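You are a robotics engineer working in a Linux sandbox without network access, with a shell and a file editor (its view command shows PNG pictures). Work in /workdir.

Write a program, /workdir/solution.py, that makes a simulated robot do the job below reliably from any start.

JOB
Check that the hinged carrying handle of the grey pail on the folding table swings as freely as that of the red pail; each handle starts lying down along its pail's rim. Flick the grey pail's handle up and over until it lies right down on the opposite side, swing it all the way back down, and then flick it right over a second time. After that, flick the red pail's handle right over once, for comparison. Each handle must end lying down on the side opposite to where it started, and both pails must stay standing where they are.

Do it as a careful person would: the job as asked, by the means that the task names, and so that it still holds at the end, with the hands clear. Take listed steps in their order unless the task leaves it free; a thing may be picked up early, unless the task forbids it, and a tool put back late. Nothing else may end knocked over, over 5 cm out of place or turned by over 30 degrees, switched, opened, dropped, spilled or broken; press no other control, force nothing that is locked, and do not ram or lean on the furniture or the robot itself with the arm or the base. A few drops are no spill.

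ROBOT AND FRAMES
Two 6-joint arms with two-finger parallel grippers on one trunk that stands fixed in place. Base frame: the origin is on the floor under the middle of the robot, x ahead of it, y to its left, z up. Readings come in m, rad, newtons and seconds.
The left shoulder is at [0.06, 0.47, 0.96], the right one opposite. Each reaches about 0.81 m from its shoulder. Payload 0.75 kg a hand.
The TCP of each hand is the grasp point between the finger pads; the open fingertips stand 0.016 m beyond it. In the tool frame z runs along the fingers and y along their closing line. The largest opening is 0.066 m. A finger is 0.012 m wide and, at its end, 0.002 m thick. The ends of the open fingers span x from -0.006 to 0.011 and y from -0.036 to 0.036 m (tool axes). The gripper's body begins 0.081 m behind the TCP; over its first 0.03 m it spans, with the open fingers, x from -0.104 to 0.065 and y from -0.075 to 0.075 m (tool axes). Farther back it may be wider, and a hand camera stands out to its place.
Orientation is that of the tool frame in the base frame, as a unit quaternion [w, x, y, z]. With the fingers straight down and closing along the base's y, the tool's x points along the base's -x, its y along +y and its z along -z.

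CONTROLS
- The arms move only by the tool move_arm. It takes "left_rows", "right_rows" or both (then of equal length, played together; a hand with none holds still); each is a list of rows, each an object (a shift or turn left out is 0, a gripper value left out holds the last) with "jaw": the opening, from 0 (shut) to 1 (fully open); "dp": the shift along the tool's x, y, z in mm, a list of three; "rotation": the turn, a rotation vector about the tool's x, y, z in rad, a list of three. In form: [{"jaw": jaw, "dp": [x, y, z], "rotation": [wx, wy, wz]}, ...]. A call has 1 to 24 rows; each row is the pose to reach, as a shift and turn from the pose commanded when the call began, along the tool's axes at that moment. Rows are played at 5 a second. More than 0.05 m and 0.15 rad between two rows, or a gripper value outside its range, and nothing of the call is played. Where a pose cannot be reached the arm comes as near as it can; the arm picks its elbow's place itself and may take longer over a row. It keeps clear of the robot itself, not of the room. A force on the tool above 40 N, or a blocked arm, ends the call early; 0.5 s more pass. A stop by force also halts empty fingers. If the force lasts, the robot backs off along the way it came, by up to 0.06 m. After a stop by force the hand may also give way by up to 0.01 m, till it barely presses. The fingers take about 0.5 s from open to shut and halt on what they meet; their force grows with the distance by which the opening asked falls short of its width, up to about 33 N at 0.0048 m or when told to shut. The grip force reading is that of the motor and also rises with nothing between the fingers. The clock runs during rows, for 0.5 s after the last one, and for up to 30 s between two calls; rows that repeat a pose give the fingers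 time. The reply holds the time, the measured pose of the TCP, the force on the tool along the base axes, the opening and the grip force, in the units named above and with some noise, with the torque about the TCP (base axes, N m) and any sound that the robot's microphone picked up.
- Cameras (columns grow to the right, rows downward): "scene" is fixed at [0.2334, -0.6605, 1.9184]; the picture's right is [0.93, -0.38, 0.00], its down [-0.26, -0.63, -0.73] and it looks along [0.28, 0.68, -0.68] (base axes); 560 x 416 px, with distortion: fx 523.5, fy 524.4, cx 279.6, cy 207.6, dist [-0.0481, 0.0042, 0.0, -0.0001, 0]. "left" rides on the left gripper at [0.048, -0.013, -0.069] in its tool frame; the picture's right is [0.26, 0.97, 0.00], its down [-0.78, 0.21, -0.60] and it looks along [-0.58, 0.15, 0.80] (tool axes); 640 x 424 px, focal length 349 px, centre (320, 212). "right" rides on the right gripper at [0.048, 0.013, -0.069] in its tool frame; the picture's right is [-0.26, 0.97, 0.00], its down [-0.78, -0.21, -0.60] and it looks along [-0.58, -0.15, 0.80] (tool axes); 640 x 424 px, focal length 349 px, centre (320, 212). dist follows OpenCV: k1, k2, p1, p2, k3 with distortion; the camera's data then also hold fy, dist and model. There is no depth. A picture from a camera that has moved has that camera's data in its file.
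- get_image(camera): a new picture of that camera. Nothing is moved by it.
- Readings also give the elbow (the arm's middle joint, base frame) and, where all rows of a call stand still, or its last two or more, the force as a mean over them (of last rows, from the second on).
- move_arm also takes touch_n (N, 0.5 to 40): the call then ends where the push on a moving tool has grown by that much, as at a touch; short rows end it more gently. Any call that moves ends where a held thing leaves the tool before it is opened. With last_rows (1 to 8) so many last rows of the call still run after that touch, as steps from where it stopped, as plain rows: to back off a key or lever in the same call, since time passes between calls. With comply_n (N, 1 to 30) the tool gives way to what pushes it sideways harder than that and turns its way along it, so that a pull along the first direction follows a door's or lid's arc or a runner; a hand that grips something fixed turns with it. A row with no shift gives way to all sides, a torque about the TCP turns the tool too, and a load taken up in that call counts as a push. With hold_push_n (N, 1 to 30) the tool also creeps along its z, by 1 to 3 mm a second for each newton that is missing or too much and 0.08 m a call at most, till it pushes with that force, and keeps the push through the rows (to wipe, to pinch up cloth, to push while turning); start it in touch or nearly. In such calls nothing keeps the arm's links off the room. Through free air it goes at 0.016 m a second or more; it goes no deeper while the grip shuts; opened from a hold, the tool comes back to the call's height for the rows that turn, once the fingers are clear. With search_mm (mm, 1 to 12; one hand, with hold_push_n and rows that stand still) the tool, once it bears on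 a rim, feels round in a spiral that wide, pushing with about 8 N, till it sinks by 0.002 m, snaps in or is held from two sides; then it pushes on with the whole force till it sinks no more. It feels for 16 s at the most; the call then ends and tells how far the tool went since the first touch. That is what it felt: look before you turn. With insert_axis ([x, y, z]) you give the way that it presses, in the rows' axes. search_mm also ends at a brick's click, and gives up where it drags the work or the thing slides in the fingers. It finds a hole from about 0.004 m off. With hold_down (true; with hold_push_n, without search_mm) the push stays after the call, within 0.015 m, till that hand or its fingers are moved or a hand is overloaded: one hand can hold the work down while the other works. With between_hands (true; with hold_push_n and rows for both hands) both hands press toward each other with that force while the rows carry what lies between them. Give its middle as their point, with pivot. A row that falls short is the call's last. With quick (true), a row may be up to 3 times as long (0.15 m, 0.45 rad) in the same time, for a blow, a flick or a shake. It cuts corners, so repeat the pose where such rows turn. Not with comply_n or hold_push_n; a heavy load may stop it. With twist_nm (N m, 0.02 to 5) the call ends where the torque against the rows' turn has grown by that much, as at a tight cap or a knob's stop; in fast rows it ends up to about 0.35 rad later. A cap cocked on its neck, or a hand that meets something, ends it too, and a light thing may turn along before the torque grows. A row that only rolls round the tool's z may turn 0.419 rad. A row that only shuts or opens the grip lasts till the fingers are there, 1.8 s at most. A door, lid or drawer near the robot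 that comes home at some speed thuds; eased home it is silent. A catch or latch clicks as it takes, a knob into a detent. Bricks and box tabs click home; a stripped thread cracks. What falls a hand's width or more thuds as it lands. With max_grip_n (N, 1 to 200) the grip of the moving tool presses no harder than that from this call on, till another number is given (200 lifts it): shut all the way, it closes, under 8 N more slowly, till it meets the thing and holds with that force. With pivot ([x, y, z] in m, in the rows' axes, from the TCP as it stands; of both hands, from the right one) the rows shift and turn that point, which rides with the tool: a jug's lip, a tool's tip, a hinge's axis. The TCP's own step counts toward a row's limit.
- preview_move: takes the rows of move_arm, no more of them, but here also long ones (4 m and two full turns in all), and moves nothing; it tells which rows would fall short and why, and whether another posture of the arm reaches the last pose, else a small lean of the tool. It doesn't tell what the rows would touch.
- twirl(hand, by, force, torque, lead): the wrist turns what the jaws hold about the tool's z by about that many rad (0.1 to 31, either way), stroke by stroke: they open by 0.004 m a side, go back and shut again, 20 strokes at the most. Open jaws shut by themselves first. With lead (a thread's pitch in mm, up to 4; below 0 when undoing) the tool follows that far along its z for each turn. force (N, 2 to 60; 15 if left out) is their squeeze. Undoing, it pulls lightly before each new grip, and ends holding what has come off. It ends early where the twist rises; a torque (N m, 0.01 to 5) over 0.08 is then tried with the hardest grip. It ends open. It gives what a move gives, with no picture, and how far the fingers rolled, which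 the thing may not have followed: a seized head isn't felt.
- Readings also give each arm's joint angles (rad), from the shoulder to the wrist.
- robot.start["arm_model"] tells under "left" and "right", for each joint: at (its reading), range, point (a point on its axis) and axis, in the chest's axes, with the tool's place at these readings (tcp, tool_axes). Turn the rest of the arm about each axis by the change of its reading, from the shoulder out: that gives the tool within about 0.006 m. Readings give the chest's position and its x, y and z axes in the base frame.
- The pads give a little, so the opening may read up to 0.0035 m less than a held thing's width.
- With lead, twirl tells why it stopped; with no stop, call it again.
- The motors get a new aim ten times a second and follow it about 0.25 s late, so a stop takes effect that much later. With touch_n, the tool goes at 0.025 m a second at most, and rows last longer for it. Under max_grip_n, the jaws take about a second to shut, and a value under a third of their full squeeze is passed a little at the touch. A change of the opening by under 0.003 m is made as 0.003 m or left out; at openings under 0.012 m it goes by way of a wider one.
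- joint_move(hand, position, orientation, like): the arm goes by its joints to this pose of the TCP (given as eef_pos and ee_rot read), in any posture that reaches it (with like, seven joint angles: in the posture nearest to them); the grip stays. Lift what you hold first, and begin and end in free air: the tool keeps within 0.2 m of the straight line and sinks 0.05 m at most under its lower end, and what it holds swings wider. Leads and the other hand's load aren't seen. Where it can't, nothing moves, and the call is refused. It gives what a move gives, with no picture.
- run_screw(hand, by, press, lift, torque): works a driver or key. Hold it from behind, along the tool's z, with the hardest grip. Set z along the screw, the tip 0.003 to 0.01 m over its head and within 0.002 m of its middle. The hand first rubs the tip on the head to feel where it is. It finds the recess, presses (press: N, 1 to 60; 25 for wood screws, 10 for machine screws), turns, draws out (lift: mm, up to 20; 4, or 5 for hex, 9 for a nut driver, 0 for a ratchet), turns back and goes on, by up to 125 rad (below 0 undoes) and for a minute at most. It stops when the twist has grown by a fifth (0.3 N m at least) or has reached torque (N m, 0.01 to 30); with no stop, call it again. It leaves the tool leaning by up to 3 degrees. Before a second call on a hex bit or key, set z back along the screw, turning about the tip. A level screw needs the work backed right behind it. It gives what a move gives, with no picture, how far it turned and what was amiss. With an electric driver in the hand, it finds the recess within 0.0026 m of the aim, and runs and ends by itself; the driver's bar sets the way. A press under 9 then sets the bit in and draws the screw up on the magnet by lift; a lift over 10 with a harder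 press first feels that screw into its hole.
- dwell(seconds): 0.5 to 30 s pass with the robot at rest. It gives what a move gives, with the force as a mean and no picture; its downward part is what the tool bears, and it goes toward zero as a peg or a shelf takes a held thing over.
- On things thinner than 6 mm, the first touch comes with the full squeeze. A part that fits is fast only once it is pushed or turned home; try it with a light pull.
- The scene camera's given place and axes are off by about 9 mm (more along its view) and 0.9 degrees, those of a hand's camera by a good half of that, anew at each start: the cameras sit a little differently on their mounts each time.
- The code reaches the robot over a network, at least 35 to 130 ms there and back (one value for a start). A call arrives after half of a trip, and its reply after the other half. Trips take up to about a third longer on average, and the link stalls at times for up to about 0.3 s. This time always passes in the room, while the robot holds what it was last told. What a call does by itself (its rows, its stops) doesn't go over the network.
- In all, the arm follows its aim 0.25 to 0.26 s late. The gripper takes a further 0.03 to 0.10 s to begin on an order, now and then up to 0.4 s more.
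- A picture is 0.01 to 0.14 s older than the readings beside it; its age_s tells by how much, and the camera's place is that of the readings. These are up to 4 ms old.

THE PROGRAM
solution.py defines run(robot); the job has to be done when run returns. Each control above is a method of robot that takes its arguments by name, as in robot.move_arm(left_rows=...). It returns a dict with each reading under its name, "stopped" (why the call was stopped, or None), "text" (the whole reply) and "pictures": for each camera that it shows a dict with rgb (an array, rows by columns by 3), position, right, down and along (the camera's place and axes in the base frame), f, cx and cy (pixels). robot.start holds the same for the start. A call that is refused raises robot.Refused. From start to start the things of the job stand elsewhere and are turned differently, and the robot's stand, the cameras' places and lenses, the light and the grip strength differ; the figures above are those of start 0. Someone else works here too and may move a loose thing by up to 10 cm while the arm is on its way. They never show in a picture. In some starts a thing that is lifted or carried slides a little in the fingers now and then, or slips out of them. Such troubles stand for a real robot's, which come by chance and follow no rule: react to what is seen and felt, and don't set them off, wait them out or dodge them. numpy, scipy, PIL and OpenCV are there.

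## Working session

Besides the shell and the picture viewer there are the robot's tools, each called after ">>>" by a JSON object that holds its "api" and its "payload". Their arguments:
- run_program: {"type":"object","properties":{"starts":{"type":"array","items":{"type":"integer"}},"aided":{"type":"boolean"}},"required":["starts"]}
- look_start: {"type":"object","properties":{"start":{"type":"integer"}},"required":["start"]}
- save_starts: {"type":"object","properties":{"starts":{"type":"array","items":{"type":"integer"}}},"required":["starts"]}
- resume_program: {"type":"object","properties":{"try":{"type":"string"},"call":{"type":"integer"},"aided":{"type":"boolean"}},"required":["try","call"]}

Start 0 reads:
clock: 0.0
left_eef_pos: [0.3002, 0.4703, 1.1577]
left_ee_rot: [-0.003, -0.001, 1.0, 0.0]
left_force: [0.4, 1.4, 0.2]
left_ft_torque: [0.02, 0.03, -0.02]
left_width: 0.066
left_finger_force: 0.1
left_joint angles: [-0.002, -0.337, 0.0, 1.587, 0.0, 1.899, 0.0]
left_elbow: [0.017, 0.4698, 1.2628]
right_eef_pos: [0.3004, -0.4697, 1.1571]
right_ee_rot: [-0.004, -0.002, 1.0, 0.001]
right_force: [-0.9, 0.4, -0.1]
right_ft_torque: [-0.02, 0.06, 0.0]
right_width: 0.066
right_finger_force: 0.1
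right_joint angles: [0.0, -0.337, 0.0, 1.588, 0.002, 1.899, -0.003]
right_elbow: [0.0169, -0.4703, 1.2628]
chest position: [-0.0, 0.0001, 0.9599]
chest axes: [[1.0, 0.0, 0.0], [0.0, 1.0, 0.0], [0.0, 0.0, 1.0]]
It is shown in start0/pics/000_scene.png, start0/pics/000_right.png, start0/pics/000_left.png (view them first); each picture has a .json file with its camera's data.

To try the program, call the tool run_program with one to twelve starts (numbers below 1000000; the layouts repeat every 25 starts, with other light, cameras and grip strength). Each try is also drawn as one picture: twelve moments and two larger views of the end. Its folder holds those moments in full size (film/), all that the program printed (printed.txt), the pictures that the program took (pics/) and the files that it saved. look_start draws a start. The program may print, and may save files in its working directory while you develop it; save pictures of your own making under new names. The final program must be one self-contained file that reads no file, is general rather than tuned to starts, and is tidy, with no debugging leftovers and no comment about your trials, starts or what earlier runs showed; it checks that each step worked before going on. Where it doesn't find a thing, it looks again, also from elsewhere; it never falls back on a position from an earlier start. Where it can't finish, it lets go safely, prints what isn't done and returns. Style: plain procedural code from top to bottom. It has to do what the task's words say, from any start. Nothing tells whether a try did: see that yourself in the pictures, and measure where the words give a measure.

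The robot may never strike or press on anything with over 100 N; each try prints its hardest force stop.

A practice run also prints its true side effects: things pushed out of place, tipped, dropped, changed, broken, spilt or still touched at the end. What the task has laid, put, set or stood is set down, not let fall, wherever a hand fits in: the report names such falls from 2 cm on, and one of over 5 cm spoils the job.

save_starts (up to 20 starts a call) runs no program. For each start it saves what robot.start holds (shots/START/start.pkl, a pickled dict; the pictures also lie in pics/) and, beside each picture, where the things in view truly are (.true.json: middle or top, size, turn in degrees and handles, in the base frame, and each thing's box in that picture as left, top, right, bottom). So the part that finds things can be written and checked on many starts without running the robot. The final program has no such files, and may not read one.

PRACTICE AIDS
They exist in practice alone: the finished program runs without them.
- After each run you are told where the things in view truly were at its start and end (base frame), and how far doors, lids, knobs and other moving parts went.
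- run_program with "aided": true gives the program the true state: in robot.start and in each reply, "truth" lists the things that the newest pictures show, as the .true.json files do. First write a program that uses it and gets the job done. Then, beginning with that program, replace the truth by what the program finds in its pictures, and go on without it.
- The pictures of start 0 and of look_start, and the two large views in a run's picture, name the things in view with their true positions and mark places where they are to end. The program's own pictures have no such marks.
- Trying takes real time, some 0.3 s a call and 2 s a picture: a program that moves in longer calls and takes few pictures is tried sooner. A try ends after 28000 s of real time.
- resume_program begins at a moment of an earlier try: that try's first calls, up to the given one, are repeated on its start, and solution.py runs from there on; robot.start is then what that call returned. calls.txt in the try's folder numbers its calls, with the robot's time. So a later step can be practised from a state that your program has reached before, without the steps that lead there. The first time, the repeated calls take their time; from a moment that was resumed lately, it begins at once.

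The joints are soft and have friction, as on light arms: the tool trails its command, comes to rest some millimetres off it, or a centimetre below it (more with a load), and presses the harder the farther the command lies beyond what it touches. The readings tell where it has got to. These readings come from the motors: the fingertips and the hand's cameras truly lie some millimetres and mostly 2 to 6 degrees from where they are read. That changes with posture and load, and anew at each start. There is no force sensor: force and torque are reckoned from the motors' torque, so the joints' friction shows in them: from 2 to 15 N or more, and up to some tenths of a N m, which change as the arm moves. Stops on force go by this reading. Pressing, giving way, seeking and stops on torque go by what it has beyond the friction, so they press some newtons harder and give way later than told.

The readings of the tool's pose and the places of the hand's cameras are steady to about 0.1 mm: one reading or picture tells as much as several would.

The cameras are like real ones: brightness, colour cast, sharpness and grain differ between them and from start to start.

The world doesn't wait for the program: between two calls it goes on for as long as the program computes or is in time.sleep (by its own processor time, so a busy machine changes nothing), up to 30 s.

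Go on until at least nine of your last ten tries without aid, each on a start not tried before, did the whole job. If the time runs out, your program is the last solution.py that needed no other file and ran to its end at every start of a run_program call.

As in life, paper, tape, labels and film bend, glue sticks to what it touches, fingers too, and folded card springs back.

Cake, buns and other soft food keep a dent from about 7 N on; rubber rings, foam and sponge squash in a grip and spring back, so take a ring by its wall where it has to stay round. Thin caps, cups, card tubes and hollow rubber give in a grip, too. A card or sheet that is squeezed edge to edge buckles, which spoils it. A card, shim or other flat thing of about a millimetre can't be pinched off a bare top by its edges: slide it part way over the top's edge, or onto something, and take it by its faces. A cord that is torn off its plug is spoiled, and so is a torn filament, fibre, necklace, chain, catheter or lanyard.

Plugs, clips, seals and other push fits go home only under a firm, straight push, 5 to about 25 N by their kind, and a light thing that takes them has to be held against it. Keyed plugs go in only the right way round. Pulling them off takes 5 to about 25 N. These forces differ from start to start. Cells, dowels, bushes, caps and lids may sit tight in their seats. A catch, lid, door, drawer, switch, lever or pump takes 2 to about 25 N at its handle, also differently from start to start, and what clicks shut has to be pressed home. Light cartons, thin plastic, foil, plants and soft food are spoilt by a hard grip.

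```bash
cd /workdir; ls -laR . | head -50; cat start0/pics/*.json; nproc; free -g; python3 -c "import cv2, scipy, numpy; print(cv2.__version__, scipy.__version__, numpy.__version__)"
```

```text
.:
total 16
drwxr-xr-x  4 agent agent 4096 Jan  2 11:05 .
drwxr-xr-x 22 root  root  4096 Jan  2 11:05 ..
drwxr-xr-x  2 agent agent 4096 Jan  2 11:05 pics
drwxr-xr-x  3 agent agent 4096 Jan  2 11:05 start0

./pics:
total 8
drwxr-xr-x 2 agent agent 4096 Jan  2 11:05 .
drwxr-xr-x 4 agent agent 4096 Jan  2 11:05 ..

./start0:
total 12
drwxr-xr-x 3 agent agent 4096 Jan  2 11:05 .
drwxr-xr-x 4 agent agent 4096 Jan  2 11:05 ..
drwxr-xr-x 2 agent agent 4096 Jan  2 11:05 pics

./start0/pics:
total 1172
drwxr-xr-x 2 agent agent   4096 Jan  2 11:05 .
drwxr-xr-x 3 agent agent   4096 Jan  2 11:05 ..
-rw-r--r-- 1 agent agent    196 Jan  1  1970 000_left.json
-rw-r--r-- 1 agent agent 406442 Jan  1  1970 000_left.png
-rw-r--r-- 1 agent agent    199 Jan  1  1970 000_right.json
-rw-r--r-- 1 agent agent 411531 Jan  1  1970 000_right.png
-rw-r--r-- 1 agent agent    274 Jan  1  1970 000_scene.json
-rw-r--r-- 1 agent agent 355394 Jan  1  1970 000_scene.png
{"position": [0.2532, 0.457, 1.2275], "right": [-0.2563, 0.9666, 0.0012], "down": [0.7796, 0.206, 0.5914], "along": [0.5714, 0.1525, -0.8064], "f": 349.4, "cx": 320.0, "cy": 212.0, "age_s": 0.044}{"position": [0.2538, -0.4573, 1.2259], "right": [0.2539, 0.9672, -0.0007], "down": [0.7815, -0.2047, 0.5894], "along": [0.57, -0.1503, -0.8078], "f": 349.4, "cx": 320.0, "cy": 212.0, "age_s": 0.037}{"position": [0.2334, -0.6605, 1.9184], "right": [0.9261, -0.3774, 0.0], "down": [-0.256, -0.6283, -0.7346], "along": [0.2772, 0.6803, -0.6785], "f": 523.5, "cx": 279.6, "cy": 207.6, "fy": 524.4, "dist": [-0.0481, 0.0042, 0.0, -0.0001, 0], "model": "radial", "age_s":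 0.044}2
               total        used        free      shared  buff/cache   available
Mem:               3           0           3           0           0           3
Swap:              0           0           0
4.12.0 1.16.1 2.3.5
```

View /workdir/start0/pics/000_scene.png

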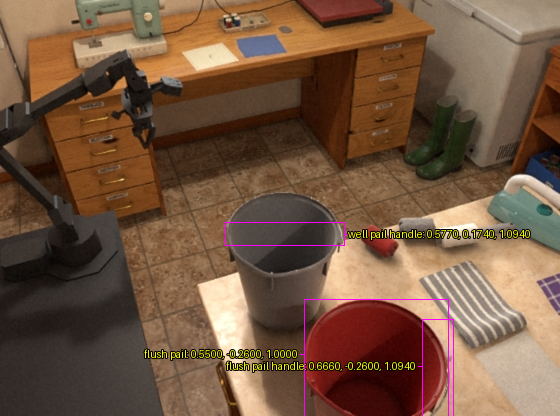

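View /workdir/start0/pics/000_right.png

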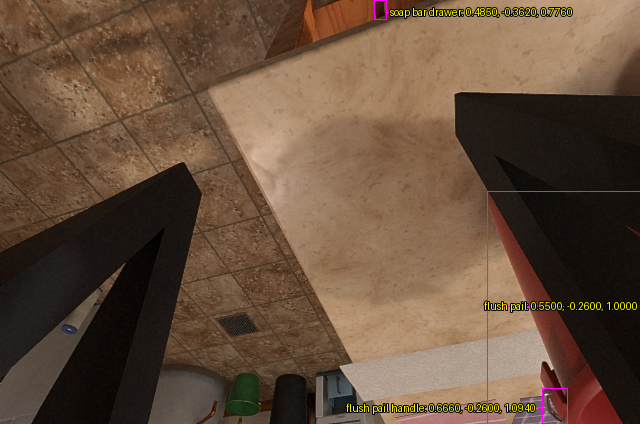

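View /workdir/start0/pics/000_left.png

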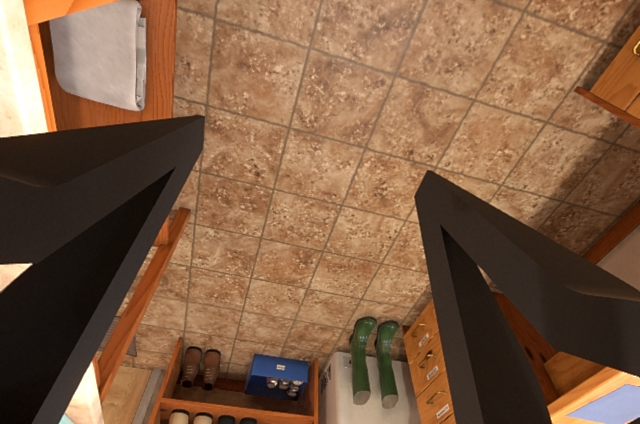

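>>> {"api": "save_starts", "payload": {"starts": [0,1,2,3,4,5,6,7,8,9,10,11,12]}}

```text
shots/0: start.pkl, pics/000_scene.true.json, pics/000_right.true.json, pics/000_left.true.json
shots/1: start.pkl, pics/000_scene.true.json, pics/000_right.true.json, pics/000_left.true.json
shots/2: start.pkl, pics/000_scene.true.json, pics/000_right.true.json, pics/000_left.true.json
shots/3: start.pkl, pics/000_scene.true.json, pics/000_right.true.json, pics/000_left.true.json
shots/4: start.pkl, pics/000_scene.true.json, pics/000_right.true.json, pics/000_left.true.json
shots/5: start.pkl, pics/000_scene.true.json, pics/000_right.true.json, pics/000_left.true.json
shots/6: start.pkl, pics/000_scene.true.json, pics/000_right.true.json, pics/000_left.true.json
shots/7: start.pkl, pics/000_scene.true.json, pics/000_right.true.json, pics/000_left.true.json
shots/8: start.pkl, pics/000_scene.true.json, pics/000_right.true.json, pics/000_left.true.json
shots/9: start.pkl, pics/000_scene.true.json, pics/000_right.true.json, pics/000_left.true.json
shots/10: start.pkl, pics/000_scene.true.json, pics/000_right.true.json, pics/000_left.true.json
shots/11: start.pkl, pics/000_scene.true.json, pics/000_right.true.json, pics/000_left.true.json
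shots/12: start.pkl, pics/000_scene.true.json, pics/000_right.true.json, pics/000_left.true.json
```

```bash
cd /workdir; ls -R shots/0; for i in 0 1 2; do for c in scene right left; do echo $i $c; cat shots/$i/pics/000_$c.true.json; echo; done; done; python3 -c "
import pickle
d=pickle.load(open('shots/0/start.pkl','rb'))
for k,v in d.items():
    if k=='pictures':
        for c,p in v.items(): print(c,{a:(b if a!='rgb' else b.shape) for a,b in p.items()})
    else: print(k,':',v)
"
```

```text
shots/0:
pics
start.pkl

shots/0/pics:
000_left.json
000_left.png
000_left.true.json
000_right.json
000_right.png
000_right.true.json
000_scene.json
000_scene.png
000_scene.true.json
0 scene
{"time_s": 0.0, "things": [{"name": "well pail handle", "centre": [0.577, 0.174, 1.094], "handles": [[0.583, 0.183, 1.093]], "moves": "turns", "axis": [-0.84, 0.54, 0.0], "pivot": [0.515, 0.077, 1.1], "now": 93.0, "shut_open": [93.0, -93.0], "box": [225, 222, 344, 245]}, {"name": "flush pail handle", "centre": [0.666, -0.26, 1.094], "handles": [[0.676, -0.26, 1.093]], "moves": "turns", "axis": [0.0, 1.0, 0.0], "pivot": [0.55, -0.26, 1.1], "now": 93.0, "shut_open": [93.0, -93.0], "box": [422, 319, 453, 419]}, {"name": "flush pail", "centre": [0.55, -0.26, 1.0], "size": [0.24, 0.236, 0.24], "yaw": 90.0, "tilt": 0, "foot_top_z": [0.88, 1.12], "box": [304, 299, 448, 420]}, {"name": "soap bar drawer", "centre": [0.485, -0.362, 0.776], "handles": [[0.321, -0.362, 0.791]], "moves": "slides", "axis": [-1.0, 0.0, 0.0], "now": 0.0, "shut_open": [0.0, 0.27]}]}
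0 right
{"time_s": 0.0, "things": [{"name": "well pail handle", "centre": [0.577, 0.174, 1.094], "handles": [[0.583, 0.183, 1.093]], "moves": "turns", "axis": [-0.84, 0.54, 0.0], "pivot": [0.515, 0.077, 1.1], "now": 93.0, "shut_open": [93.0, -93.0]}, {"name": "flush pail handle", "centre": [0.666, -0.26, 1.094], "handles": [[0.676, -0.26, 1.093]], "moves": "turns", "axis": [0.0, 1.0, 0.0], "pivot": [0.55, -0.26, 1.1], "now": 93.0, "shut_open": [93.0, -93.0], "box": [542, 388, 567, 424]}, {"name": "flush pail", "centre": [0.55, -0.26, 1.0], "size": [0.24, 0.236, 0.24], "yaw": 90.0, "tilt": 0, "foot_top_z": [0.88, 1.12], "box": [487, 191, 640, 424]}, {"name": "soap bar drawer", "centre": [0.485, -0.362, 0.776], "handles": [[0.321, -0.362, 0.791]], "moves": "slides", "axis": [-1.0, 0.0, 0.0], "now": 0.0, "shut_open": [0.0, 0.27], "box": [374, 0, 386, 19]}]}
0 left
{"time_s": 0.0, "things": [{"name": "well pail handle", "centre": [0.577, 0.174, 1.094], "handles": [[0.583, 0.183, 1.093]], "moves": "turns", "axis": [-0.84, 0.54, 0.0], "pivot": [0.515, 0.077, 1.1], "now": 93.0, "shut_open": [93.0, -93.0]}, {"name": "flush pail handle", "centre": [0.666, -0.26, 1.094], "handles": [[0.676, -0.26, 1.093]], "moves": "turns", "axis": [0.0, 1.0, 0.0], "pivot": [0.55, -0.26, 1.1], "now": 93.0, "shut_open": [93.0, -93.0]}, {"name": "flush pail", "centre": [0.55, -0.26, 1.0], "size": [0.24, 0.236, 0.24], "yaw": 90.0, "tilt": 0, "foot_top_z": [0.88, 1.12]}, {"name": "soap bar drawer", "centre": [0.485, -0.362, 0.776], "handles": [[0.321, -0.362, 0.791]], "moves": "slides", "axis": [-1.0, 0.0, 0.0], "now": 0.0, "shut_open": [0.0, 0.27]}]}
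1 scene
{"time_s": 0.0, "things": [{"name": "well pail handle", "centre": [0.626, 0.164, 1.094], "handles": [[0.636, 0.165, 1.093]], "moves": "turns", "axis": [-0.15, 0.99, 0.0], "pivot": [0.512, 0.146, 1.1], "now": 93.0, "shut_open": [93.0, -93.0], "box": [177, 210, 210, 264]}, {"name": "flush pail handle", "centre": [0.664, -0.125, 1.094], "handles": [[0.674, -0.123, 1.093]], "moves": "turns", "axis": [-0.16, 0.99, 0.0], "pivot": [0.55, -0.143, 1.1], "now": 93.0, "shut_open": [93.0, -93.0], "box": [228, 150, 260, 188]}, {"name": "well pail", "centre": [0.512, 0.146, 1.0], "size": [0.24, 0.236, 0.24], "yaw": 99.0, "tilt": 0, "foot_top_z": [0.88, 1.12], "box": [182, 191, 282, 285]}, {"name": "flush pail", "centre": [0.55, -0.143, 1.0], "size": [0.24, 0.236, 0.24], "yaw": 99.0, "tilt": 0, "foot_top_z": [0.88, 1.12], "box": [234, 137, 316, 235]}]}
1 right
{"time_s": 0.0, "things": [{"name": "well pail handle", "centre": [0.626, 0.164, 1.094], "handles": [[0.636, 0.165, 1.093]], "moves": "turns", "axis": [-0.15, 0.99, 0.0], "pivot": [0.512, 0.146, 1.1], "now": 93.0, "shut_open": [93.0, -93.0]}, {"name": "flush pail handle", "centre": [0.664, -0.125, 1.094], "handles": [[0.674, -0.123, 1.093]], "moves": "turns", "axis": [-0.16, 0.99, 0.0], "pivot": [0.55, -0.143, 1.1], "now": 93.0, "shut_open": [93.0, -93.0]}, {"name": "well pail", "centre": [0.512, 0.146, 1.0], "size": [0.24, 0.236, 0.24], "yaw": 99.0, "tilt": 0, "foot_top_z": [0.88, 1.12]}, {"name": "flush pail", "centre": [0.55, -0.143, 1.0], "size": [0.24, 0.236, 0.24], "yaw": 99.0, "tilt": 0, "foot_top_z": [0.88, 1.12], "box": [589, 119, 640, 149]}]}
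1 left
{"time_s": 0.0, "things": [{"name": "well pail handle", "centre": [0.626, 0.164, 1.094], "handles": [[0.636, 0.165, 1.093]], "moves": "turns", "axis": [-0.15, 0.99, 0.0], "pivot": [0.512, 0.146, 1.1], "now": 93.0, "shut_open": [93.0, -93.0]}, {"name": "flush pail handle", "centre": [0.664, -0.125, 1.094], "handles": [[0.674, -0.123, 1.093]], "moves": "turns", "axis": [-0.16, 0.99, 0.0], "pivot": [0.55, -0.143, 1.1], "now": 93.0, "shut_open": [93.0, -93.0]}, {"name": "well pail", "centre": [0.512, 0.146, 1.0], "size": [0.24, 0.236, 0.24], "yaw": 99.0, "tilt": 0, "foot_top_z": [0.88, 1.12], "box": [0, 94, 39, 126]}, {"name": "flush pail", "centre": [0.55, -0.143, 1.0], "size": [0.24, 0.236, 0.24], "yaw": 99.0, "tilt": 0, "foot_top_z": [0.88, 1.12]}]}
2 scene
{"time_s": 0.0, "things": [{"name": "well pail handle", "centre": [0.572, 0.023, 1.094], "handles": [[0.577, 0.014, 1.093]], "moves": "turns", "axis": [0.87, 0.5, 0.0], "pivot": [0.515, 0.123, 1.1], "now": 93.0, "shut_open": [93.0, -93.0], "box": [271, 246, 371, 353]}, {"name": "flush pail handle", "centre": [0.592, -0.129, 1.094], "handles": [[0.596, -0.12, 1.093]], "moves": "turns", "axis": [-0.9, 0.44, 0.0], "pivot": [0.541, -0.233, 1.1], "now": 93.0, "shut_open": [93.0, -93.0], "box": [125, 248, 231, 355]}, {"name": "flush pail", "centre": [0.541, -0.233, 1.0], "size": [0.24, 0.236, 0.24], "yaw": 154.0, "tilt": 0, "foot_top_z": [0.88, 1.12], "box": [106, 240, 223, 369]}, {"name": "well pail", "centre": [0.515, 0.123, 1.0], "size": [0.24, 0.236, 0.24], "yaw": 30.0, "tilt": 0, "foot_top_z": [0.88, 1.12], "box": [280, 238, 397, 368]}]}
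2 right
{"time_s": 0.0, "things": [{"name": "well pail handle", "centre": [0.572, 0.023, 1.094], "handles": [[0.577, 0.014, 1.093]], "moves": "turns", "axis": [0.87, 0.5, 0.0], "pivot": [0.515, 0.123, 1.1], "now": 93.0, "shut_open": [93.0, -93.0]}, {"name": "flush pail handle", "centre": [0.592, -0.129, 1.094], "handles": [[0.596, -0.12, 1.093]], "moves": "turns", "axis": [-0.9, 0.44, 0.0], "pivot": [0.541, -0.233, 1.1], "now": 93.0, "shut_open": [93.0, -93.0]}, {"name": "flush pail", "centre": [0.541, -0.233, 1.0], "size": [0.24, 0.236, 0.24], "yaw": 154.0, "tilt": 0, "foot_top_z": [0.88, 1.12], "box": [545, 108, 640, 424]}, {"name": "well pail", "centre": [0.515, 0.123, 1.0], "size": [0.24, 0.236, 0.24], "yaw": 30.0, "tilt": 0, "foot_top_z": [0.88, 1.12]}]}
2 left
{"time_s": 0.0, "things": [{"name": "well pail handle", "centre": [0.572, 0.023, 1.094], "handles": [[0.577, 0.014, 1.093]], "moves": "turns", "axis": [0.87, 0.5, 0.0], "pivot": [0.515, 0.123, 1.1], "now": 93.0, "shut_open": [93.0, -93.0]}, {"name": "flush pail handle", "centre": [0.592, -0.129, 1.094], "handles": [[0.596, -0.12, 1.093]], "moves": "turns", "axis": [-0.9, 0.44, 0.0], "pivot": [0.541, -0.233, 1.1], "now": 93.0, "shut_open": [93.0, -93.0]}, {"name": "flush pail", "centre": [0.541, -0.233, 1.0], "size": [0.24, 0.236, 0.24], "yaw": 154.0, "tilt": 0, "foot_top_z": [0.88, 1.12]}, {"name": "well pail", "centre": [0.515, 0.123, 1.0], "size": [0.24, 0.236, 0.24], "yaw": 30.0, "tilt": 0, "foot_top_z": [0.88, 1.12]}]}
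stopped : None
text : clock: 0.0
left_eef_pos: [0.3002, 0.4703, 1.1577]
left_ee_rot: [-0.003, -0.001, 1.0, 0.0]
left_force: [0.4, 1.4, 0.2]
left_ft_torque: [0.02, 0.03, -0.02]
left_width: 0.066
left_finger_force: 0.1
left_joint angles: [-0.002, -0.337, 0.0, 1.587, 0.0, 1.899, 0.0]
left_elbow: [0.017, 0.4698, 1.2628]
right_eef_pos: [0.3004, -0.4697, 1.1571]
right_ee_rot: [-0.004, -0.002, 1.0, 0.001]
right_force: [-0.9, 0.4, -0.1]
right_ft_torque: [-0.02, 0.06, 0.0]
right_width: 0.066
right_finger_force: 0.1
right_joint angles: [0.0, -0.337, 0.0, 1.588, 0.002, 1.899, -0.003]
right_elbow: [0.0169, -0.4703, 1.2628]
chest position: [-0.0, 0.0001, 0.9599]
chest axes: [[1.0, 0.0, 0.0], [0.0, 1.0, 0.0], [0.0, 0.0, 1.0]]
clock : 0.0
left_eef_pos : [0.3002, 0.4703, 1.1577]
left_ee_rot : [-0.003, -0.001, 1.0, 0.0]
left_force : [0.4, 1.4, 0.2]
left_ft_torque : [0.02, 0.03, -0.02]
left_width : 0.066
left_finger_force : 0.1
left_joint angles : [-0.002, -0.337, 0.0, 1.587, 0.0, 1.899, 0.0]
left_elbow : [0.017, 0.4698, 1.2628]
right_eef_pos : [0.3004, -0.4697, 1.1571]
right_ee_rot : [-0.004, -0.002, 1.0, 0.001]
right_force : [-0.9, 0.4, -0.1]
right_ft_torque : [-0.02, 0.06, 0.0]
right_width : 0.066
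right_finger_force : 0.1
right_joint angles : [0.0, -0.337, 0.0, 1.588, 0.002, 1.899, -0.003]
right_elbow : [0.0169, -0.4703, 1.2628]
chest position : [-0.0, 0.0001, 0.9599]
chest axes : [[1.0, 0.0, 0.0], [0.0, 1.0, 0.0], [0.0, 0.0, 1.0]]
scene {'position': array([ 0.2334, -0.6605,  1.9184]), 'right': array([ 0.9261, -0.3774,  0.    ]), 'down': array([-0.256 , -0.6283, -0.7346]), 'along': array([ 0.2772,  0.6803, -0.6785]), 'f': 523.5, 'cx': 279.6, 'cy': 207.6, 'fy': 524.4, 'dist': array([-0.0481,  0.0042,  0.    , -0.0001,  0.    ]), 'model': 'radial', 'age_s': 0.044, 'rgb': (416, 560, 3)}
right {'position': array([ 0.2538, -0.4573,  1.2259]), 'right': array([ 2.539e-01,  9.672e-01, -7.000e-04]), 'down': array([ 0.7815, -0.2047,  0.5894]), 'along': array([ 0.57  , -0.1503, -0.8078]), 'f': 349.4, 'cx': 320.0, 'cy': 212.0, 'age_s': 0.037, 'rgb': (424, 640, 3)}
left {'position': array([0.2532, 0.457 , 1.2275]), 'right': array([-0.2563,  0.9666,  0.0012]), 'down': array([0.7796, 0.206 , 0.5914]), 'along': array([ 0.5714,  0.1525, -0.8064]), 'f': 349.4, 'cx': 320.0, 'cy': 212.0, 'age_s': 0.044, 'rgb': (424, 640, 3)}
arm_model : {'left': {'at': [-0.0014, -0.3372, 0.0, 1.5872, 0.00087, 1.89909, -0.00017], 'range': [[-3.05433, 3.05433], [-1.81514, 1.22173], [0.0, 0.0], [0.03491, 3.10669], [-3.05433, 3.05433], [-1.8326, 2.19911], [-3.05433, 3.05433]], 'point': [[0.06, 0.47, -0.0481], [0.06, 0.47, 0.0], [0.06, 0.47, 0.0], [0.0169, 0.4699, 0.3028], [0.2067, 0.4702, 0.3659], [0.3016, 0.4703, 0.3974], [0.3008, 0.4703, 0.2927]], 'axis': [[0.0, 0.0, -1.0], [-0.0014, 1.0, 0.0], [0.0, 0.0, 0.0], [-0.0014, 1.0, 0.0], [-0.949, -0.0013, -0.3154], [-0.0011, 1.0, -0.0008], [0.0074, 0.0008, 1.0]], 'slides': [False, False, False, False, False, False, False], 'tcp': [0.3002, 0.4702, 0.1977], 'tool_axes':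 [[-1.0, -0.0017, 0.0066], [-0.0017, 1.0, -0.0008], [-0.0066, -0.0008, -1.0]]}, 'right': {'at': [0.00017, -0.33598, 0.0, 1.58773, 0.0014, 1.89927, -0.00367], 'range': [[-3.05433, 3.05433], [-1.81514, 1.22173], [0.0, 0.0], [0.03491, 3.10669], [-3.05433, 3.05433], [-1.8326, 2.19911], [-3.05433, 3.05433]], 'point': [[0.06, -0.47, -0.048], [0.06, -0.47, 0.0], [0.06, -0.47, 0.0], [0.0173, -0.47, 0.3029], [0.2072, -0.47, 0.3656], [0.3022, -0.47, 0.397], [0.3012, -0.4698, 0.2922]], 'axis': [[0.0, 0.0, 1.0], [-0.0001, 1.0, 0.0], [0.0, 0.0, 0.0], [-0.0001, 1.0, 0.0], [0.9495, 0.0001, 0.3137], [-0.0005, 1.0, 0.0013], [-0.0093, 0.0013, -1.0]], 'slides': [False, False, False, False, False, False, False], 'tcp': [0.3004, -0.4697, 0.1972], 'tool_axes': [[-1.0, -0.0034, 0.0085], [-0.0034, 1.0, 0.0013], [-0.0085, 0.0013, -1.0]]}}
```

>>> {"api": "save_starts", "payload": {"starts": [13,14]}}

```text
shots/13: start.pkl, pics/000_scene.true.json, pics/000_right.true.json, pics/000_left.true.json
shots/14: start.pkl, pics/000_scene.true.json, pics/000_right.true.json, pics/000_left.true.json
```

```bash
cd /workdir; cat > tool_list.py <<'E'
import json,pickle,glob,os,numpy as np,cv2
ims=[]
for i in sorted(int(os.path.basename(p)) for p in glob.glob('shots/*')):
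    t=json.load(open(f'shots/{i}/pics/000_scene.true.json'))
    d=pickle.load(open(f'shots/{i}/start.pkl','rb'))
    s=d['pictures']['scene']
    print(i,'cam',s['position'],s['along'],s['f'],s['rgb'].shape,'chest',d['chest position'],d['left_eef_pos'],d['right_eef_pos'])
    for th in t['things']:
        if 'handle' in th['name']:
            v=np.array(th['handles'][0])-th['pivot']
            print('    ',th['name'],'piv',th['pivot'],'dir',round(np.degrees(np.arctan2(v[1],v[0]))),'r',round(np.linalg.norm(v),3),th['now'],th['shut_open'])
        else: print('    ',th['name'],th.get('size'),th.get('foot_top_z'))
    im=cv2.resize(s['rgb'][:,:,::-1],(560,416)).copy()
    cv2.putText(im,str(i),(5,25),0,1,(0,255,255),2)
    ims.append(im)
for k in range(0,len(ims),9):
    g=ims[k:k+9]
    while len(g)<9: g.append(np.zeros_like(ims[0]))
    cv2.imwrite(f'/tmp/m{k//9}.png',np.vstack([np.hstack(g[j*3:j*3+3]) for j in range(3)]))
E
python3 tool_list.py
```

```text
0 cam [ 0.2334 -0.6605  1.9184] [ 0.2772  0.6803 -0.6785] 523.5 (416, 560, 3) chest [-0.0, 0.0001, 0.9599] [0.3002, 0.4703, 1.1577] [0.3004, -0.4697, 1.1571]
     well pail handle piv [0.515, 0.077, 1.1] dir 57 r 0.126 93.0 [93.0, -93.0]
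     flush pail handle piv [0.55, -0.26, 1.1] dir 0 r 0.126 93.0 [93.0, -93.0]
     flush pail [0.24, 0.236, 0.24] [0.88, 1.12]
     soap bar drawer None None
1 cam [0.0698 0.7168 1.7672] [ 0.3507 -0.6803 -0.6436] 392.9 (416, 560, 3) chest [-0.0001, -0.0002, 0.96] [0.3004, 0.4704, 1.1576] [0.2999, -0.4702, 1.1578]
     well pail handle piv [0.512, 0.146, 1.1] dir 9 r 0.126 93.0 [93.0, -93.0]
     flush pail handle piv [0.55, -0.143, 1.1] dir 9 r 0.126 93.0 [93.0, -93.0]
     well pail [0.24, 0.236, 0.24] [0.88, 1.12]
     flush pail [0.24, 0.236, 0.24] [0.88, 1.12]
2 cam [0.9648 0.0471 2.0315] [-0.5809 -0.0346 -0.8133] 493.3 (416, 560, 3) chest [0.0001, -0.0001, 0.9602] [0.3005, 0.4697, 1.1579] [0.3002, -0.4706, 1.1578]
     well pail handle piv [0.515, 0.123, 1.1] dir -60 r 0.126 93.0 [93.0, -93.0]
     flush pail handle piv [0.541, -0.233, 1.1] dir 64 r 0.126 93.0 [93.0, -93.0]
     flush pail [0.24, 0.236, 0.24] [0.88, 1.12]
     well pail [0.24, 0.236, 0.24] [0.88, 1.12]
3 cam [1.3253 0.0026 2.2513] [-6.492e-01  2.000e-04 -7.606e-01] 523.5 (416, 560, 3) chest [0.0001, 0.0001, 0.9601] [0.3, 0.4697, 1.158] [0.3002, -0.4704, 1.1575]
     well pail handle piv [0.557, 0.141, 1.1] dir 4 r 0.127 93.0 [93.0, -93.0]
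     flush pail handle piv [0.576, -0.178, 1.1] dir 19 r 0.126 93.0 [93.0, -93.0]
     flush pail [0.24, 0.236, 0.24] [0.88, 1.12]
4 cam [ 1.1274 -0.8665  1.9233] [-0.5721  0.6185 -0.5386] 523.5 (416, 560, 3) chest [0.0001, -0.0003, 0.96] [0.3001, 0.4699, 1.1578] [0.3007, -0.4695, 1.1577]
     well pail handle piv [0.562, 0.206, 1.1] dir 82 r 0.126 93.0 [93.0, -93.0]
     flush pail handle piv [0.532, -0.116, 1.1] dir -51 r 0.126 93.0 [93.0, -93.0]
     well pail [0.24, 0.236, 0.24] [0.88, 1.12]
5 cam [ 1.1055 -0.0933  1.9297] [-0.6873  0.069  -0.7231] 505.0 (416, 560, 3) chest [-0.0, 0.0001, 0.9599] [0.3002, 0.4707, 1.1576] [0.3003, -0.4702, 1.1572]
     well pail handle piv [0.518, 0.188, 1.1] dir -17 r 0.126 93.0 [93.0, -93.0]
     flush pail handle piv [0.552, -0.184, 1.1] dir -12 r 0.126 93.0 [93.0, -93.0]
     well pail [0.24, 0.236, 0.24] [0.88, 1.12]
     flush pail [0.24, 0.236, 0.24] [0.88, 1.12]
6 cam [ 1.2368 -0.1213  1.7928] [-0.8059  0.0894 -0.5853] 506.0 (416, 560, 3) chest [-0.0001, -0.0001, 0.9601] [0.3005, 0.4695, 1.1574] [0.3, -0.4698, 1.1574]
     well pail handle piv [0.576, 0.154, 1.1] dir -18 r 0.126 93.0 [93.0, -93.0]
     flush pail handle piv [0.532, -0.187, 1.1] dir -5 r 0.126 93.0 [93.0, -93.0]
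     flush pail [0.24, 0.236, 0.24] [0.88, 1.12]
7 cam [-0.1191 -0.9348  1.9702] [ 0.4034  0.6933 -0.5972] 523.5 (416, 560, 3) chest [-0.0001, -0.0, 0.9601] [0.3002, 0.4697, 1.1577] [0.3002, -0.4699, 1.1575]
     well pail handle piv [0.552, 0.192, 1.1] dir 31 r 0.126 93.0 [93.0, -93.0]
     flush pail handle piv [0.545, -0.144, 1.1] dir 75 r 0.126 93.0 [93.0, -93.0]
     well pail [0.24, 0.236, 0.24] [0.88, 1.12]
     flush pail [0.24, 0.236, 0.24] [0.88, 1.12]
8 cam [ 1.1667 -0.4321  1.76  ] [-0.7411  0.3672 -0.562 ] 486.6 (416, 560, 3) chest [-0.0, 0.0, 0.9601] [0.3002, 0.4696, 1.157] [0.3003, -0.4702, 1.158]
     well pail handle piv [0.571, 0.182, 1.1] dir 6 r 0.126 93.0 [93.0, -93.0]
     flush pail handle piv [0.568, -0.172, 1.1] dir 5 r 0.126 93.0 [93.0, -93.0]
     well pail [0.24, 0.236, 0.24] [0.88, 1.12]
     flush pail [0.24, 0.236, 0.24] [0.88, 1.12]
9 cam [ 1.1884 -0.2635  1.7559] [-0.8031  0.2007 -0.561 ] 504.5 (416, 560, 3) chest [-0.0001, -0.0001, 0.96] [0.3006, 0.4702, 1.1571] [0.3, -0.4703, 1.1579]
     well pail handle piv [0.535, 0.124, 1.1] dir -11 r 0.126 93.0 [93.0, -93.0]
     flush pail handle piv [0.517, -0.18, 1.1] dir 7 r 0.126 93.0 [93.0, -93.0]
     flush pail [0.24, 0.236, 0.24] [0.88, 1.12]
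     well pail [0.24, 0.236, 0.24] [0.88, 1.12]
10 cam [ 1.1065 -0.1157  1.8527] [-0.7445  0.0879 -0.6618] 482.3 (416, 560, 3) chest [0.0, -0.0, 0.9602] [0.3006, 0.4703, 1.1578] [0.3001, -0.4701, 1.1573]
     well pail handle piv [0.508, 0.179, 1.1] dir -81 r 0.126 93.0 [93.0, -93.0]
     flush pail handle piv [0.484, -0.218, 1.1] dir 13 r 0.126 93.0 [93.0, -93.0]
     flush pail [0.24, 0.236, 0.24] [0.88, 1.12]
     well pail [0.24, 0.236, 0.24] [0.88, 1.12]
11 cam [ 0.9521 -0.2681  1.9362] [-0.6142  0.2118 -0.7601] 496.9 (416, 560, 3) chest [0.0, -0.0002, 0.9601] [0.2999, 0.4697, 1.1571] [0.3001, -0.4701, 1.1576]
     well pail handle piv [0.5, 0.112, 1.1] dir -81 r 0.126 93.0 [93.0, -93.0]
     flush pail handle piv [0.458, -0.196, 1.1] dir -14 r 0.126 93.0 [93.0, -93.0]
     flush pail [0.24, 0.236, 0.24] [0.88, 1.12]
     well pail [0.24, 0.236, 0.24] [0.88, 1.12]
12 cam [-0.3354 -0.7238  2.0689] [ 0.5204  0.5371 -0.6639] 523.5 (416, 560, 3) chest [0.0, -0.0001, 0.96] [0.2999, 0.4702, 1.1581] [0.3004, -0.4704, 1.1577]
     well pail handle piv [0.426, 0.102, 1.1] dir -13 r 0.126 93.0 [93.0, -93.0]
     flush pail handle piv [0.482, -0.263, 1.1] dir 25 r 0.126 93.0 [93.0, -93.0]
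     flush pail [0.24, 0.236, 0.24] [0.88, 1.12]
     well pail [0.24, 0.236, 0.24] [0.88, 1.12]
     soap bar drawer None None
13 cam [ 1.0138 -0.2006  2.0026] [-0.6045  0.1525 -0.7818] 504.1 (416, 560, 3) chest [-0.0, -0.0, 0.9598] [0.3002, 0.4702, 1.158] [0.3, -0.4703, 1.1575]
     well pail handle piv [0.54, 0.212, 1.1] dir 7 r 0.126 93.0 [93.0, -93.0]
     flush pail handle piv [0.566, -0.144, 1.1] dir 31 r 0.126 93.0 [93.0, -93.0]
     well pail [0.24, 0.236, 0.24] [0.88, 1.12]
14 cam [1.0065 0.0252 1.9676] [-0.6522 -0.0202 -0.7578] 483.6 (416, 560, 3) chest [-0.0002, 0.0002, 0.9598] [0.3001, 0.4705, 1.1572] [0.3002, -0.4704, 1.1572]
     well pail handle piv [0.531, 0.187, 1.1] dir -68 r 0.126 93.0 [93.0, -93.0]
     flush pail handle piv [0.486, -0.154, 1.1] dir 19 r 0.126 93.0 [93.0, -93.0]
     well pail [0.24, 0.236, 0.24] [0.88, 1.12]
     flush pail [0.24, 0.236, 0.24] [0.88, 1.12]
```

View /tmp/m0.png

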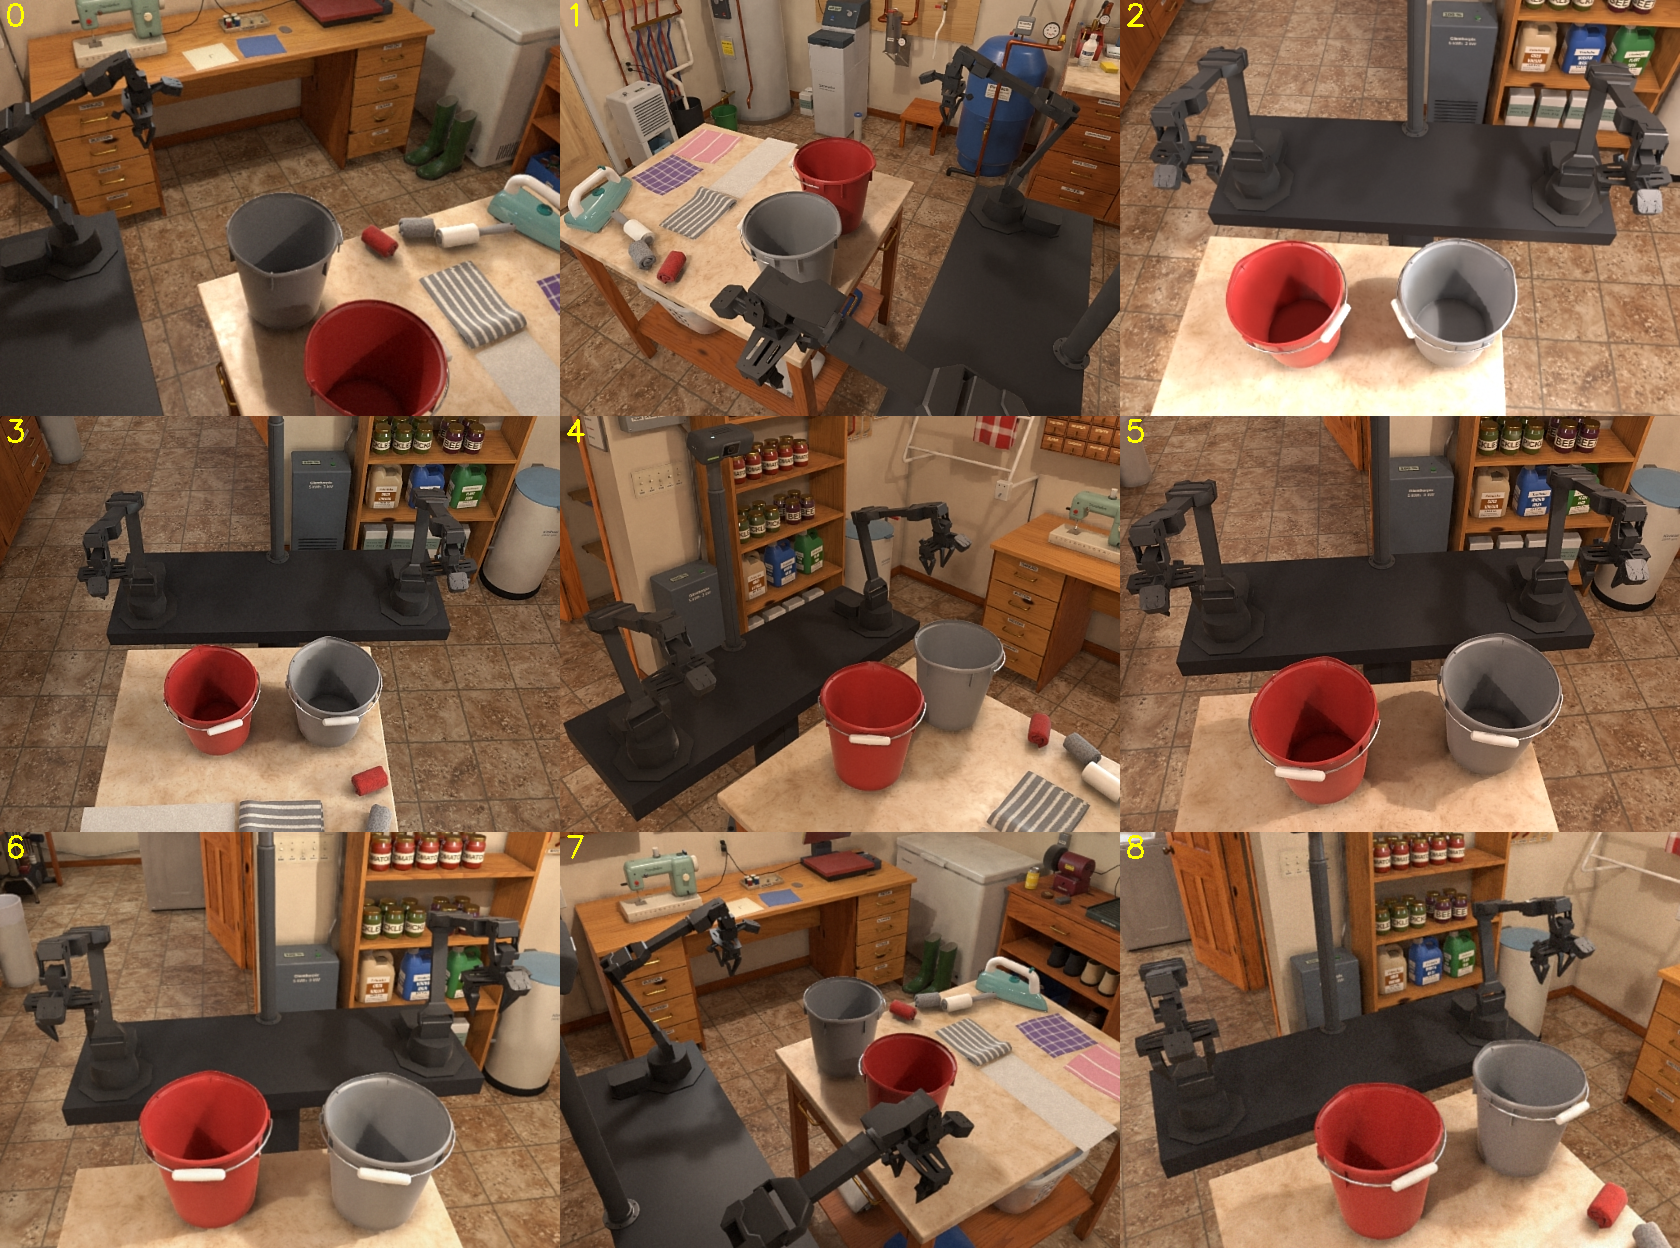

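View /tmp/m1.png

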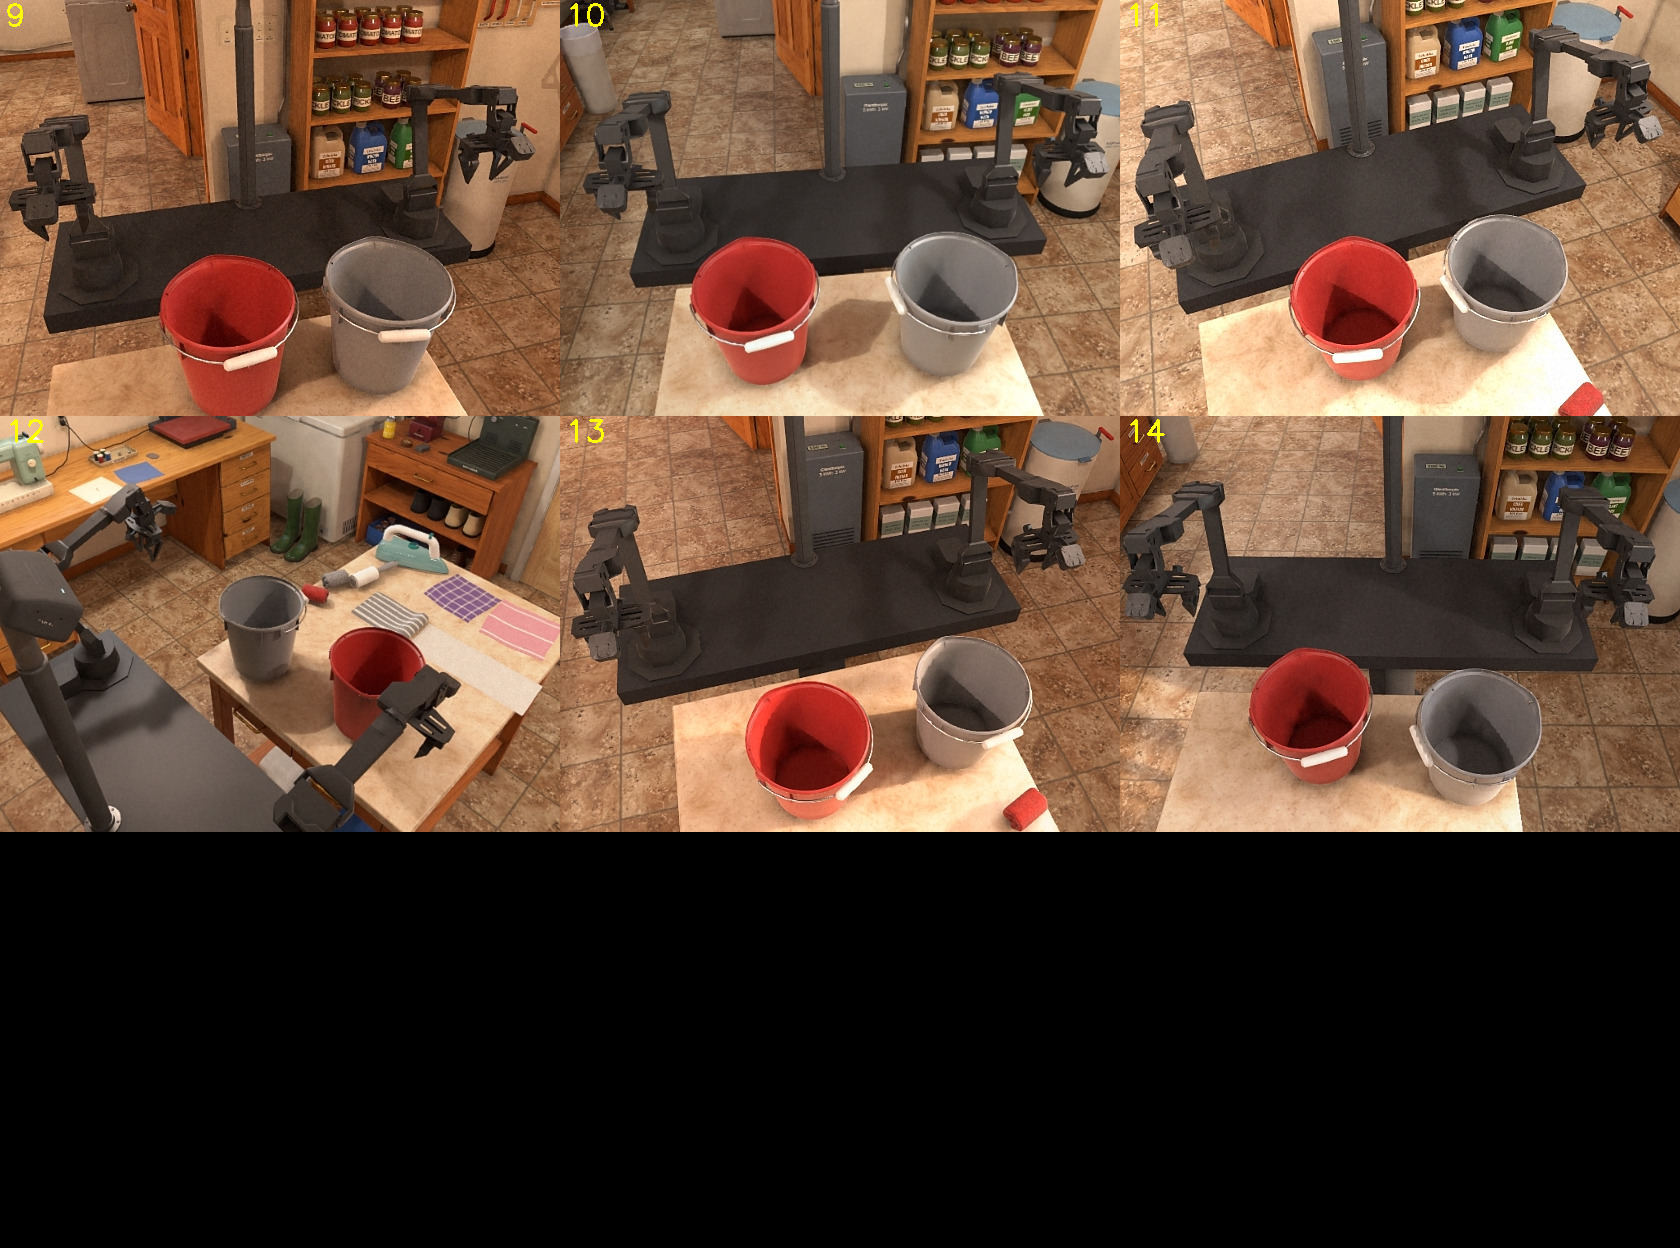

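```bash
cd /workdir; python3 -c "
import cv2,numpy as np
a=cv2.imread('shots/6/pics/000_scene.png')[225:405,125:475]
b=cv2.imread('shots/2/pics/000_scene.png')[215:395,85:435]
cv2.imwrite('/tmp/z.png',cv2.resize(np.vstack([a,b]),None,fx=4,fy=4,interpolation=cv2.INTER_CUBIC))
"
```

```text
(no output)
```

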